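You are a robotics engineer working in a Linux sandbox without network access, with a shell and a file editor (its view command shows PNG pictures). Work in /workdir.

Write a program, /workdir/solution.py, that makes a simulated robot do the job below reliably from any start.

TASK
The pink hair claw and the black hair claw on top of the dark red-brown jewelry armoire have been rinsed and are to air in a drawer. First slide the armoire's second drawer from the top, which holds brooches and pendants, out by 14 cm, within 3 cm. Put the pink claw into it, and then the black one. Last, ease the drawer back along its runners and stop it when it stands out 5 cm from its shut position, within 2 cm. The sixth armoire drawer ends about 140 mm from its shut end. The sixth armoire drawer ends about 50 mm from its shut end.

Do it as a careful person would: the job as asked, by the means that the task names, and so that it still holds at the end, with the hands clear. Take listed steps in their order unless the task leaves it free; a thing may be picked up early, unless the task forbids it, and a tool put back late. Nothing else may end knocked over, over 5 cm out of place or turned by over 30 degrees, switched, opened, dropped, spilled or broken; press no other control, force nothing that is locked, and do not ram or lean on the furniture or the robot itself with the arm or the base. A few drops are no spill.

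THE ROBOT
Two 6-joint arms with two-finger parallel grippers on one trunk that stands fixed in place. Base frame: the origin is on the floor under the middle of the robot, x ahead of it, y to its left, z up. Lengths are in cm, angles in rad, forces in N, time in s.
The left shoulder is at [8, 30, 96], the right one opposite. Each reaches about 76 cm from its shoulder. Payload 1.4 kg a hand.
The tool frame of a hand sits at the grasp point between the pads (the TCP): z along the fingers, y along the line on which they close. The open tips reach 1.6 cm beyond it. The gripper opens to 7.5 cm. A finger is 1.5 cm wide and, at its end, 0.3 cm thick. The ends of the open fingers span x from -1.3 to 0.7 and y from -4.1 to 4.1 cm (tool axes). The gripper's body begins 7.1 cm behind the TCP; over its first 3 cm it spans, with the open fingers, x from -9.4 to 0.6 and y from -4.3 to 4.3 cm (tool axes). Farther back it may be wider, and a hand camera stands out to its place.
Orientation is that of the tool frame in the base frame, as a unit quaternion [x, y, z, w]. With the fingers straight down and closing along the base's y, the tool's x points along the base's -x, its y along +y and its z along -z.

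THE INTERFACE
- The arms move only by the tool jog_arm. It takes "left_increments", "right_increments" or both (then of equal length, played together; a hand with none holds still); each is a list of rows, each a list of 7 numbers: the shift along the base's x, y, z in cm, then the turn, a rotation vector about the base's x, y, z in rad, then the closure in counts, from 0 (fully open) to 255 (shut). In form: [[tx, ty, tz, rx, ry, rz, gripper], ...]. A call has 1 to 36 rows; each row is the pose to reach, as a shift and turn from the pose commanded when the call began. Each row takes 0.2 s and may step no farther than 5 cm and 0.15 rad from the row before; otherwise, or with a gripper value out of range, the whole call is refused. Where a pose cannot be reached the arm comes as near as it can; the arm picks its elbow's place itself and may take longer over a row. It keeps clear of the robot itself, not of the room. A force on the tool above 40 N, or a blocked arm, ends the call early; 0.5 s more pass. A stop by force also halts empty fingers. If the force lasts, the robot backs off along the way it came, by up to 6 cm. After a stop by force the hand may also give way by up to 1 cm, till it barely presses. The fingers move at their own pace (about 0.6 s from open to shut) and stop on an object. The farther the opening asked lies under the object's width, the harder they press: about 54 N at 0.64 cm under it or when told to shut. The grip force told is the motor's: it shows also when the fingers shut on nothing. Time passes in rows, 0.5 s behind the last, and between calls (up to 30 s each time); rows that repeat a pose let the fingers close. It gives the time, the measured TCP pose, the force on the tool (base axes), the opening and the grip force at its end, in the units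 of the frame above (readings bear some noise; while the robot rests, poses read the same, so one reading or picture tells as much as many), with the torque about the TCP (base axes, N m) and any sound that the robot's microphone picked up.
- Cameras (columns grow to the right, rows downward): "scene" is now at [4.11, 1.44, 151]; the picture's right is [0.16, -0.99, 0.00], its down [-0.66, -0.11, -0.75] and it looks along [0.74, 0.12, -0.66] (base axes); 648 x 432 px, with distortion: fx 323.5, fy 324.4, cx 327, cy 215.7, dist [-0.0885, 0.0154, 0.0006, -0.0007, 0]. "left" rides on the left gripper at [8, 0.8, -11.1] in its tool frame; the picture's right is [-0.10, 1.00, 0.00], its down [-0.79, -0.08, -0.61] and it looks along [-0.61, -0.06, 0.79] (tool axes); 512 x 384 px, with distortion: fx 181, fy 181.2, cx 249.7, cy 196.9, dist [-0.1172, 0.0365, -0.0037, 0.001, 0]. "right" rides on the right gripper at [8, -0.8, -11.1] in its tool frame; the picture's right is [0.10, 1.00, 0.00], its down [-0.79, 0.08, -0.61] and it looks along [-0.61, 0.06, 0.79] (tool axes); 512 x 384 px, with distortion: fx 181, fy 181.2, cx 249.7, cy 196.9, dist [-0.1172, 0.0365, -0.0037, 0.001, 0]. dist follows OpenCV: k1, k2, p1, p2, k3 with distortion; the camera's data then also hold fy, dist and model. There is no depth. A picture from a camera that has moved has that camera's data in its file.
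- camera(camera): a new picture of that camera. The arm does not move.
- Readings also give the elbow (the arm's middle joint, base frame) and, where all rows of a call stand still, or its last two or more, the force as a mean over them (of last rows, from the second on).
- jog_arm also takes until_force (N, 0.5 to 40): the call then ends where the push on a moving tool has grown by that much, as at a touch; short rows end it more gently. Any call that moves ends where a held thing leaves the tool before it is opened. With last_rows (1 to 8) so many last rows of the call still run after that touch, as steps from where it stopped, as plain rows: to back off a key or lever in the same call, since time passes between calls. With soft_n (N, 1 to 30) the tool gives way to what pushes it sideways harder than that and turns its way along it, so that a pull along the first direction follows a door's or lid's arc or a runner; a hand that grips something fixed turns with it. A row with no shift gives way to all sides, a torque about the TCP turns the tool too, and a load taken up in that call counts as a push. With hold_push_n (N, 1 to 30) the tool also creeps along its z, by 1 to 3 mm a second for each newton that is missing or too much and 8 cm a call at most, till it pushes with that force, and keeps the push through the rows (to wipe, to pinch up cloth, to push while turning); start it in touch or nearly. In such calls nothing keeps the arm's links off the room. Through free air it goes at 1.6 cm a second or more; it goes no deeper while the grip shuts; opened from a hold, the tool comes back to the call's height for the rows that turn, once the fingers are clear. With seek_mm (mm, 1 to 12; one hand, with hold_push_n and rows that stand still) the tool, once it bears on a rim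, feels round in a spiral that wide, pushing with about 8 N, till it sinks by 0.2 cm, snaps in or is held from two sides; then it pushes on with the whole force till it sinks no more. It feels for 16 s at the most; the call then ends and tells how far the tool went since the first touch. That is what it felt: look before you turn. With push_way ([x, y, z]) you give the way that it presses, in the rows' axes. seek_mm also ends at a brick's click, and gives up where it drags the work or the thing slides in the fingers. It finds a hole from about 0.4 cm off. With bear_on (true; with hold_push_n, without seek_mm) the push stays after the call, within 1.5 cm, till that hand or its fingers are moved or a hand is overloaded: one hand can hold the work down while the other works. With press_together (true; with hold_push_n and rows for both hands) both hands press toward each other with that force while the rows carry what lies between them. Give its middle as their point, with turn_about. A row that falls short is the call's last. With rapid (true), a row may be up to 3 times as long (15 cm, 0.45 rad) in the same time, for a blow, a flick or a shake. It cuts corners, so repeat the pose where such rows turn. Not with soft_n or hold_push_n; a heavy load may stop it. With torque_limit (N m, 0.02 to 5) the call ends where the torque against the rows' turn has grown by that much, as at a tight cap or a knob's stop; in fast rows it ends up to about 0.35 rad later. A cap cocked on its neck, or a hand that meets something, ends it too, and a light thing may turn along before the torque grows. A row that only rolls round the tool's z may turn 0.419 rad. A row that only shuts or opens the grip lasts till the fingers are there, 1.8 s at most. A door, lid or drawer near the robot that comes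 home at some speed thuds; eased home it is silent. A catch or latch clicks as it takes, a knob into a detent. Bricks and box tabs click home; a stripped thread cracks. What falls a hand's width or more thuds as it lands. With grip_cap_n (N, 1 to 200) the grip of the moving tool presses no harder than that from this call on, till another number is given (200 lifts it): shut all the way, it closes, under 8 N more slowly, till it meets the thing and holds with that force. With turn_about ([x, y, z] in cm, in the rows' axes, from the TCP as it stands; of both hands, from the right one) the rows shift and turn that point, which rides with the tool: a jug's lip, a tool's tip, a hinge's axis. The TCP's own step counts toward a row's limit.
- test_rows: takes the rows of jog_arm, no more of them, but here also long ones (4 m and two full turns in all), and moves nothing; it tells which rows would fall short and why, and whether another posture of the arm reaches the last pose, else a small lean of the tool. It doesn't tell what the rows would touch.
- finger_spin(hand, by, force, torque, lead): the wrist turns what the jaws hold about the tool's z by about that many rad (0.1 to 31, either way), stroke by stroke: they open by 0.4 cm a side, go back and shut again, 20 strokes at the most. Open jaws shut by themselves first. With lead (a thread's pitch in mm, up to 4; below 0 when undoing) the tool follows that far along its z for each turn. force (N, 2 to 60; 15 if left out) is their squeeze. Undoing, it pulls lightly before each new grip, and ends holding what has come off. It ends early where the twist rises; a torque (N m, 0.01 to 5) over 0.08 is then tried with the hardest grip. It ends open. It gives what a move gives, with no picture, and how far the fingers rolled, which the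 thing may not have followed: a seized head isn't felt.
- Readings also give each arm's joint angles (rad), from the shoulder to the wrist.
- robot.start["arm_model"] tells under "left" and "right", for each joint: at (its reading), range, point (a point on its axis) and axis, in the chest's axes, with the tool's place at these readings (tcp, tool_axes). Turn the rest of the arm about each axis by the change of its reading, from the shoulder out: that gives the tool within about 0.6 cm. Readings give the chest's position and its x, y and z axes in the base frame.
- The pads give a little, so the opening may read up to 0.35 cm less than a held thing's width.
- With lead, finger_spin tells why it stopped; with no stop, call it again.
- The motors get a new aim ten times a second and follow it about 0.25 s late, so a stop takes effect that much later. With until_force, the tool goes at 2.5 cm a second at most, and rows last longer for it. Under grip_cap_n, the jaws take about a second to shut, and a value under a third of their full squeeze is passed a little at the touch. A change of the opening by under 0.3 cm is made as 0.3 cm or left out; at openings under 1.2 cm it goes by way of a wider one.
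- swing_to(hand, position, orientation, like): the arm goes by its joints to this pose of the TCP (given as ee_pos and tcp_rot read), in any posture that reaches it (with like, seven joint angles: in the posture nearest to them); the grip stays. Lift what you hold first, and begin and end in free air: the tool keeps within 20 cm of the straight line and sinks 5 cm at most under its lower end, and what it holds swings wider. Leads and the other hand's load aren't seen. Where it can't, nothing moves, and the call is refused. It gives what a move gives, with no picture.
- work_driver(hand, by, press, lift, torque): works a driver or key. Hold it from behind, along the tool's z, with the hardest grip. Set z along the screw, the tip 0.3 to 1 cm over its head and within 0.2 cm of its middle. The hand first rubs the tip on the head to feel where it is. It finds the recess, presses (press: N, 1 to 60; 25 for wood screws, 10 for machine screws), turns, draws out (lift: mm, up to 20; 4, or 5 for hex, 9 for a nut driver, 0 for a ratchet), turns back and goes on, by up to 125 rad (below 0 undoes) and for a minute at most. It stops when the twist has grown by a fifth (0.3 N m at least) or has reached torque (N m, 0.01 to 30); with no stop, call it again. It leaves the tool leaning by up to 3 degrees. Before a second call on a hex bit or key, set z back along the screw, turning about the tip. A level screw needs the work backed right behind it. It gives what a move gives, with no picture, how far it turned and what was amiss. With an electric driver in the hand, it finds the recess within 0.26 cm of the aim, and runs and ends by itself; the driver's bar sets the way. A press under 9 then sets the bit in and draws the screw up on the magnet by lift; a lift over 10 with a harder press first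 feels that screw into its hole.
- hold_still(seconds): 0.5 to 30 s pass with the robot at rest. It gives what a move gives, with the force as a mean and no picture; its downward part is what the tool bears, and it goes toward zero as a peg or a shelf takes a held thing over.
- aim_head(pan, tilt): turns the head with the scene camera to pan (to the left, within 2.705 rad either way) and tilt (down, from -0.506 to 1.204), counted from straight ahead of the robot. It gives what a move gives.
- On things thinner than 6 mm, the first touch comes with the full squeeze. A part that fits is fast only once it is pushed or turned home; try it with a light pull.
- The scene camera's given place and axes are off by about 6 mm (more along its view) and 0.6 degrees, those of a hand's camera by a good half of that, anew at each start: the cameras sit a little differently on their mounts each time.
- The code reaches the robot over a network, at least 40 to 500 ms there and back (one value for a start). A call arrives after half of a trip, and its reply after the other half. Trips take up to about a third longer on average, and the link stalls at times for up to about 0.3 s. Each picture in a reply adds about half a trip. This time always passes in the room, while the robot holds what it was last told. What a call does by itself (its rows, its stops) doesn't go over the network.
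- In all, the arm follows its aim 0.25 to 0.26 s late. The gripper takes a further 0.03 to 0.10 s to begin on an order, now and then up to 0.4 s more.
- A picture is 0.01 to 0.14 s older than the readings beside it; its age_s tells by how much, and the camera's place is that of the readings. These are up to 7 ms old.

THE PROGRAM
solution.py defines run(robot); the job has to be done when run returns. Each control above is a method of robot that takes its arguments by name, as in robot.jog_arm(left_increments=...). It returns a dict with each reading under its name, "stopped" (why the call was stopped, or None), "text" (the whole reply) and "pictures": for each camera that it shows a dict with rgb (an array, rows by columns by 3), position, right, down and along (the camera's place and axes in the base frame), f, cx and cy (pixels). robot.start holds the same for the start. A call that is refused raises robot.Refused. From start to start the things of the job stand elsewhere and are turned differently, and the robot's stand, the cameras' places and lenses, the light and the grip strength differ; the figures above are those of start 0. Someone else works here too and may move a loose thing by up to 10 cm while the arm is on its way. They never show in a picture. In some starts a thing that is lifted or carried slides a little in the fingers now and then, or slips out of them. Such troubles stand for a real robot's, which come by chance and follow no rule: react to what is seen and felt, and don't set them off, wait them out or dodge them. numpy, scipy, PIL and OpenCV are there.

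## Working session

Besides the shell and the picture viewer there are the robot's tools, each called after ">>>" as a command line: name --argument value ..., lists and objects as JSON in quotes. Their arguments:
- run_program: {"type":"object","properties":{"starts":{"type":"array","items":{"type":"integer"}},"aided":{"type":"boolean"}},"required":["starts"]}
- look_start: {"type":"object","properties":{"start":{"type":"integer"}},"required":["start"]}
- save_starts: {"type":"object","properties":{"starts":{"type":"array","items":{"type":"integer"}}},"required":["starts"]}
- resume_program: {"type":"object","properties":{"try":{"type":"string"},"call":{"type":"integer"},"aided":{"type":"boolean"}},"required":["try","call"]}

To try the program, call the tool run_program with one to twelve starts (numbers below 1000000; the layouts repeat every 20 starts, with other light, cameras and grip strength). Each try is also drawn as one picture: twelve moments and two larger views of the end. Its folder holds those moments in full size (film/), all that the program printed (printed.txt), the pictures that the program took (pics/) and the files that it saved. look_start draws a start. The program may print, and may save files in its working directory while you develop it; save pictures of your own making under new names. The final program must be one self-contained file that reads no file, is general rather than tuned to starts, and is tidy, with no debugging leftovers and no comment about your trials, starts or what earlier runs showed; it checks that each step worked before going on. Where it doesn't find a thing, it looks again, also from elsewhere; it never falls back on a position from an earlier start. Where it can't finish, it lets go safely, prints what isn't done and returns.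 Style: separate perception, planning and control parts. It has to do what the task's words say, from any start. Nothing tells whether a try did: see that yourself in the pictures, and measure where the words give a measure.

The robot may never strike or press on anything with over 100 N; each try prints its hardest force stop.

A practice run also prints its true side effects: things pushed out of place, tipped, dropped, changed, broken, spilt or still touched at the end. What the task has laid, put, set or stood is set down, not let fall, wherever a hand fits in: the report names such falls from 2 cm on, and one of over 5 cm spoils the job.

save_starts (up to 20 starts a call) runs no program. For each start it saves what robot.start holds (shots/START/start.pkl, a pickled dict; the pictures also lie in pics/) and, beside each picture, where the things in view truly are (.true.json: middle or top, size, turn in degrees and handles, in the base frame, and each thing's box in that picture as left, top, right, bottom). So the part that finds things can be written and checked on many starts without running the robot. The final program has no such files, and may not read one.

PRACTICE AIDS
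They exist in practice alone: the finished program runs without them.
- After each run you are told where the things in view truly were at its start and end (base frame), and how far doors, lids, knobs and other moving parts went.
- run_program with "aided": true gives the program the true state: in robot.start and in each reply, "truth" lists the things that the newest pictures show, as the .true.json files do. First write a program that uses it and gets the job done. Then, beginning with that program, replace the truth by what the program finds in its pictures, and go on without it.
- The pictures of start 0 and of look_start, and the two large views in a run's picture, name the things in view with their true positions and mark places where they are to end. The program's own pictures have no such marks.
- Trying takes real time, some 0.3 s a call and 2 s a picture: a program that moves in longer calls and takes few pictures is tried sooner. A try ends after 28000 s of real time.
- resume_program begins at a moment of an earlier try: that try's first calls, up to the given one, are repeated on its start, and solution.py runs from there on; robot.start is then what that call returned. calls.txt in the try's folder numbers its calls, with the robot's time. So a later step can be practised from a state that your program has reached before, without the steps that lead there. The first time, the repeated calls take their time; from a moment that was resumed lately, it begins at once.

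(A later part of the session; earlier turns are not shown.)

View /workdir/view/tmp.png

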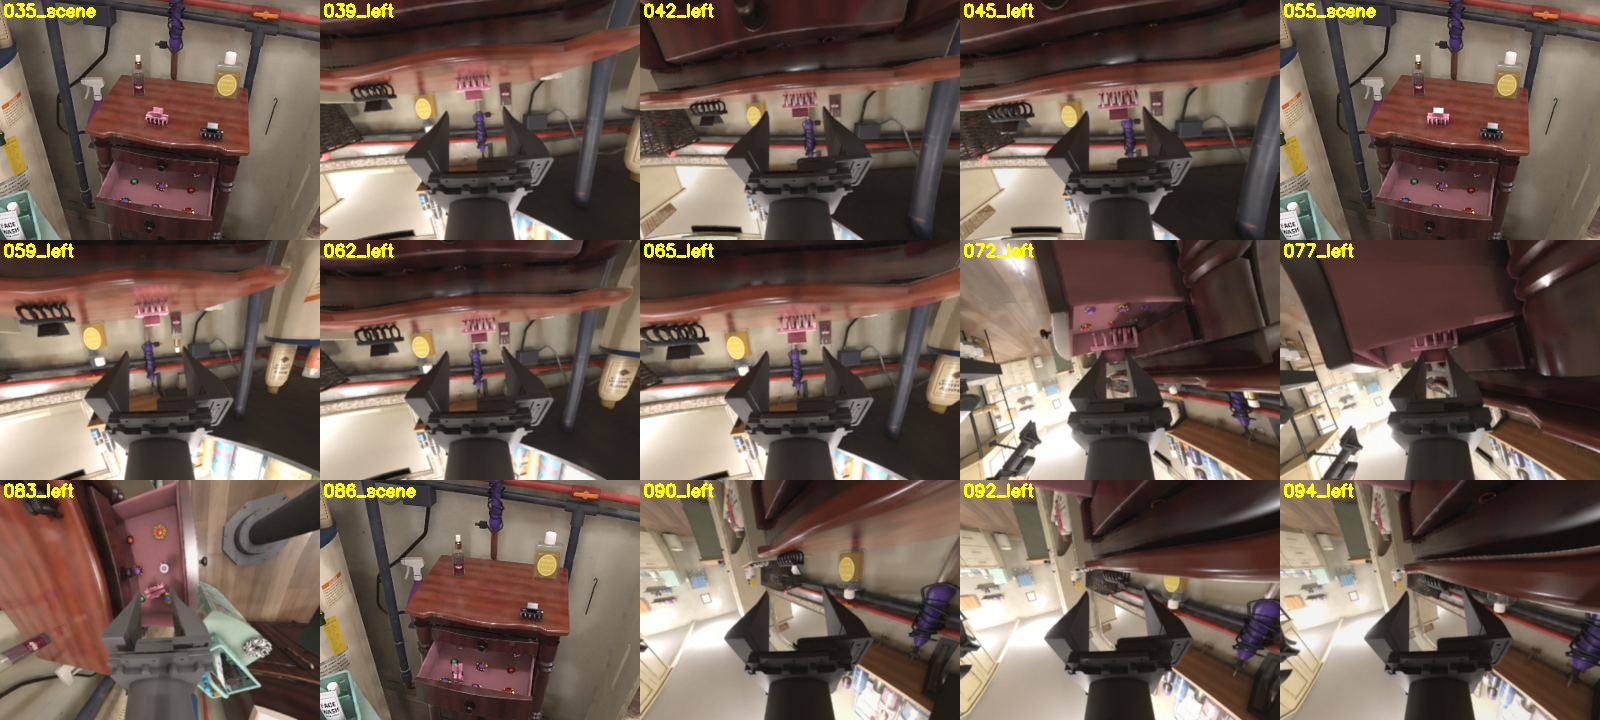

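```bash
cd /workdir && cmp solution.py view/solution_v5.py && cat > solution.py <<'E'
def run(robot):
    s = robot.start
    print(s.get("stopped"), s.get("left_force"), s.get("right_force"), s.get("left_ee_pos"), s.get("right_ee_pos"))
E
sed -n 1,88p src/60_control.py
```

```text
# ------------------------------------------------------------------- control

class Trouble(Exception):
    """A step can't be done."""


class Hand:
    """Moves one arm; poses are those of the true tool in the armoire's frame."""
    MOST_ROWS = 36

    def __init__(self, robot, side, locator):
        self.robot, self.side, self.locator = robot, side, locator
        self.readings = robot.start
        self.closure = 0

    @property
    def arm(self):
        return self.locator.arm(self.side)

    @property
    def joints(self):
        return self.arm.model.inverse(read_tool(self.readings, self.side))[0]

    @property
    def pose(self):
        return self.arm.forward(self.joints)[0]

    @property
    def gap(self):
        return self.readings[self.side + "_finger_gap"]

    @property
    def holds(self):
        return self.closure == 255 and self.gap > 0.5 and self.readings[self.side + "_finger_force"] > 3

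    def miss(self, goal):
        return float(np.linalg.norm(goal.p - self.pose.p))

    def _jog(self, steps, **options):
        """Play rows of steps from the commanded pose.  Tells whether all of them were played."""
        rows = [[*map(float, step), self.closure] for step in steps]
        self.readings = self.robot.jog_arm(**{self.side + "_increments": rows}, **options)
        trace(self, rows, options)  # dev
        return not self.readings["stopped"] and "out of reach" not in self.readings["text"]

    def follow(self, path, speed, **options):
        """Go along a path of joint angles at `speed` cm a row, starting and stopping gently."""
        model = self.arm.model
        poses = model.forward(path)[0]
        legs = poses[:-1].step_to(poses[1:])
        effort = np.max([np.linalg.norm(legs[:, :3], axis=1) / speed,
                         np.linalg.norm(legs[:, 3:], axis=1) / min(0.11, 0.045 * speed)], 0)
        marks = np.r_[0, np.cumsum(effort + 1e-9)]
        count = int(marks[-1]) + 3
        pace = np.minimum(np.minimum(np.arange(count) + 1, count - np.arange(count)), 3.0)
        at = np.cumsum(pace) * marks[-1] / pace.sum()
        aims = model.forward(np.column_stack([np.interp(at, marks, angles) for angles in path.T]))[0]
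        origin = poses[0]
        for first in range(0, count, self.MOST_ROWS):
            batch = aims[first:first + self.MOST_ROWS]
            if not self._jog(origin.step_to(batch), **options):
                return False
            origin = batch[-1]
        return True

    def go_straight(self, goal, speed, **options):
        here = self.pose
        line = here.nudged(np.outer(np.linspace(0, 1, 12), here.step_to(goal)))
        return self.follow(self.arm.inverse(line)[0], speed, **options)

    def go_by(self, shift, speed, **options):
        return self.go_straight(self.pose.shifted(shift), speed, **options)

    def settle(self, goal):
        """Make up for what the soft joints have left the tool short of a goal.
        A long push that gains little has met something; then all strain is taken off the arm."""
        for _ in range(3):
            miss = self.pose.step_to(goal)
            if np.linalg.norm(miss * [1, 1, 1, 6, 6, 6]) < 0.32:
                return
            if not self.go_straight(self.pose.nudged(0.8 * miss), 1.0):
                return
            if self.miss(goal) > max(1.3, 0.7 * np.linalg.norm(miss[:3])):
                self.go_straight(self.pose.nudged(-0.8 * miss - self.pose.step_to(goal)), 1.0)
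                return
```

>>> resume_program --try "036_start5000" --call 44

```text
start 5000: the program ran to its end; ended at 143 s after 0 calls; force stops 0; side effects: claw is still touched; claw jaw is still touched; picture: runs/038_start5000/film.png
truly, at the start (base frame, cm): sixth armoire drawer middle [60.1, -12.7, 86.4], slid to 0.0 (shut 0.0, open 20.0); hair claw middle [47.6, -14.5, 105.2], turned 137.0 degrees; hair claw middle [58.8, -10.2, 105.2], turned 114.0 degrees; face wash tube middle [58.3, 37.4, 81.7], turned -105.0 degrees; scrunchie middle [45.4, 48.7, 73.6]; round hairbrush middle [58.6, 44.8, 79.2], turned -135.0 degrees; glass dish middle [24.5, -50.4, 68.7], turned -135.0 degrees; deodorant stick cap middle [15.1, -54.5, 82.1], turned -143.0 degrees; green bubble bath bottle flip top middle [67.5, 35.9, 83.0], turned to -0.0 degrees (shut 0.0, open 150.0); witch hazel bottle cap middle [58.6, 51.4, 82.2], turned -105.0 degrees; shower caddy middle [63.1, 43.2, 80.7], turned -93.0 degrees; deodorant stick middle [15.1, -54.5, 74.7], turned -143.0 degrees; bubble bath bottle middle [67.6, 35.9, 77.5], turned -93.0 degrees; witch hazel bottle middle [58.6, 51.4, 77.5], turned -105.0 degrees; armoire side door middle [53.1, -33.2, 62.3], turned to 0.0 degrees (shut 0.0, open 95.0); cologne bottle middle [61.1, -33.2, 110.0], turned -127.0 degrees
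truly, at the end (base frame, cm): sixth armoire drawer middle [48.5, -2.6, 86.4], slid to 15.39 (shut 0.0, open 20.0); sixth armoire drawer tray top [52.8, -6.1, 84.1], turned -131.0 degrees; hair claw middle [58.8, -10.2, 105.2], turned 114.0 degrees; brooch middle [40.4, -7.5, 84.5], turned 91.0 degrees; pendant middle [47.1, -13.0, 84.5], turned 148.0 degrees; brooch middle [52.7, -6.1, 84.5], turned 137.0 degrees; pendant middle [58.5, 0.4, 84.5], turned -122.0 degrees; top armoire drawer middle [60.9, -13.3, 93.9], slid to 0.0 (shut 0.0, open 20.0); scrunchie middle [19.1, -56.2, 104.1]; black hair claw jaw middle [60.3, -9.5, 104.4], turned to -0.0 degrees (shut 0.0, open 45.0); fifth armoire drawer middle [60.0, -12.6, 77.0], slid to 0.0 (shut 0.0, open 20.0); armoire lid middle [64.3, -16.6, 102.2], turned to -0.0 degrees (shut 0.0, open 88.0); fourth armoire drawer middle [60.1, -12.6, 67.6], slid to 0.0 (shut 0.0, open 20.0); back scrubber middle [28.3, -68.6, 114.5], turned -125.0 degrees; toothpaste tube middle [22.6, -72.8, 110.2], turned -135.0 degrees; cologne bottle cap middle [61.1, -33.2, 116.6], turned -127.0 degrees
truly, parts that move: sixth armoire drawer slides from 0 (shut) to 200 (open) mm: 0 at the start, 0 to 153.9 on the way, 153.9 at the end; green bubble bath bottle flip top turns from 0 (shut) to 150 (open) degrees: -0 at the start, -0 to -0 on the way, -0 at the end; armoire side door turns from 0 (shut) to 95 (open) degrees: 0 at the start, 0 to 0 on the way, 0 at the end; pink hair claw jaw turns from 0 (shut) to 45 (open) degrees: -0 at the start, -0 to -0 on the way, -0 at the end; top armoire drawer slides from 0 (shut) to 200 (open) mm: 0 at the start, 0 to 0 on the way, 0 at the end; fifth armoire drawer slides from 0 (shut) to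 200 (open) mm: 0 at the start, 0 to 0 on the way, 0 at the end; armoire lid turns from 0 (shut) to 88 (open) degrees: -0 at the start, -0 to -0 on the way, -0 at the end; fourth armoire drawer slides from 0 (shut) to 200 (open) mm: 0 at the start, 0 to 0 on the way, 0 at the end
None [-1.5, 2.2, -1.3] [0.6, -0.8, -0.7] [42.59, -4.63, 90.2] [24.43, -38.56, 117.18]
```

```bash
cd /workdir && cp solution.py view/probe.py && cp view/solution_v5.py solution.py && ls -dt runs/* | head -2
```

```text
runs/038_start5000
runs/037_start5000
```

```bash
cd /workdir && cmp solution.py view/solution_v5.py && echo "final build was in place" && cp view/probe.py solution.py
```

```text
final build was in place
```

>>> resume_program --try "036_start5000" --call 82

```text
start 5000: the program ran to its end; ended at 272 s after 0 calls; force stops 1, the hardest at 40 N; side effects: claw is still touched; claw jaw is still touched; picture: runs/039_start5000/film.png
truly, at the start (base frame, cm): sixth armoire drawer middle [60.1, -12.7, 86.4], slid to 0.0 (shut 0.0, open 20.0); hair claw middle [47.6, -14.5, 105.2], turned 137.0 degrees; hair claw middle [58.8, -10.2, 105.2], turned 114.0 degrees; face wash tube middle [58.3, 37.4, 81.7], turned -105.0 degrees; scrunchie middle [45.4, 48.7, 73.6]; round hairbrush middle [58.6, 44.8, 79.2], turned -135.0 degrees; glass dish middle [24.5, -50.4, 68.7], turned -135.0 degrees; deodorant stick cap middle [15.1, -54.5, 82.1], turned -143.0 degrees; green bubble bath bottle flip top middle [67.5, 35.9, 83.0], turned to -0.0 degrees (shut 0.0, open 150.0); witch hazel bottle cap middle [58.6, 51.4, 82.2], turned -105.0 degrees; shower caddy middle [63.1, 43.2, 80.7], turned -93.0 degrees; deodorant stick middle [15.1, -54.5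, 74.7], turned -143.0 degrees; bubble bath bottle middle [67.6, 35.9, 77.5], turned -93.0 degrees; witch hazel bottle middle [58.6, 51.4, 77.5], turned -105.0 degrees; armoire side door middle [53.1, -33.2, 62.3], turned to 0.0 degrees (shut 0.0, open 95.0); cologne bottle middle [61.1, -33.2, 110.0], turned -127.0 degrees
truly, at the end (base frame, cm): sixth armoire drawer middle [48.5, -2.6, 86.4], slid to 15.38 (shut 0.0, open 20.0); hair claw middle [44.1, -6.4, 86.2], turned 138.0 degrees; pendant middle [46.6, -0.4, 84.5], turned 154.0 degrees; brooch middle [52.4, 6.4, 84.5], turned 96.0 degrees; pink hair claw jaw middle [45.3, -5.2, 85.4], turned to -0.0 degrees (shut 0.0, open 45.0); brooch middle [40.4, -7.5, 84.5], turned 91.0 degrees; top armoire drawer middle [60.9, -13.3, 93.9], slid to 0.0 (shut 0.0, open 20.0); fourth armoire drawer middle [60.1, -12.6, 67.6], slid to 0.0 (shut 0.0, open 20.0); armoire lid middle [64.3, -16.6, 102.2], turned to -0.0 degrees (shut 0.0, open 88.0); hair oil bottle middle [76.1, -10.5, 108.5], turned -115.0 degrees; third armoire drawer middle [60.0, -12.6, 58.1], slid to 0.0 (shut 0.0, open 20.0); hair oil bottle button middle [76.1, -10.5, 115.2], slid to -0.0 (shut 0.0, open 0.4); face wash tube middle [58.3, 37.4, 81.7], turned -105.0 degrees; green bubble bath bottle flip top middle [67.5, 35.9, 83.0], turned to -0.0 degrees (shut 0.0, open 150.0); bubble bath bottle middle [67.6, 35.9, 77.5], turned -93.0 degrees; cologne bottle middle [61.1, -33.2, 110.0], turned -127.0 degrees
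truly, parts that move: sixth armoire drawer slides from 0 (shut) to 200 (open) mm: 0 at the start, 0 to 153.9 on the way, 153.8 at the end; green bubble bath bottle flip top turns from 0 (shut) to 150 (open) degrees: -0 at the start, -0 to -0 on the way, -0 at the end; armoire side door turns from 0 (shut) to 95 (open) degrees: 0 at the start, 0 to 0 on the way, 0 at the end; pink hair claw jaw turns from 0 (shut) to 45 (open) degrees: -0 at the start, -0 to -0 on the way, -0 at the end; top armoire drawer slides from 0 (shut) to 200 (open) mm: 0 at the start, 0 to 0 on the way, 0 at the end; black hair claw jaw turns from 0 (shut) to 45 (open) degrees: -0 at the start, -0 to 0.2 on the way, -0 at the end; fifth armoire drawer slides from 0 (shut) to 200 (open) mm: 0 at the start, 0 to 0 on the way, 0 at the end; armoire lid turns from 0 (shut) to 88 (open) degrees: -0 at the start, -0 to -0 on the way, -0 at the end
stopped in row 6 (right hand): the force on the tool passed its limit at 40 N (the readings are from after the stop); the commanded pose is now the measured one [0.5, 0.5, 0.7] [2.2, 1.4, -1.8] [24.43, 39.09, 117.21] [52.5, 0.68, 88.06]
```

```bash
cd /workdir && cp view/solution_v5.py solution.py && cmp solution.py runs/036_start5000/solution.py && echo "final build restored"
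```

```text
final build restored
```

```bash
cd /workdir && cmp solution.py view/solution_v5.py && echo same && python3 -m py_compile solution.py && wc -l solution.py && grep -nE "open\(|pickle|truth|\.save\(|imwrite" solution.py | head
```

```text
same
1762 solution.py
```

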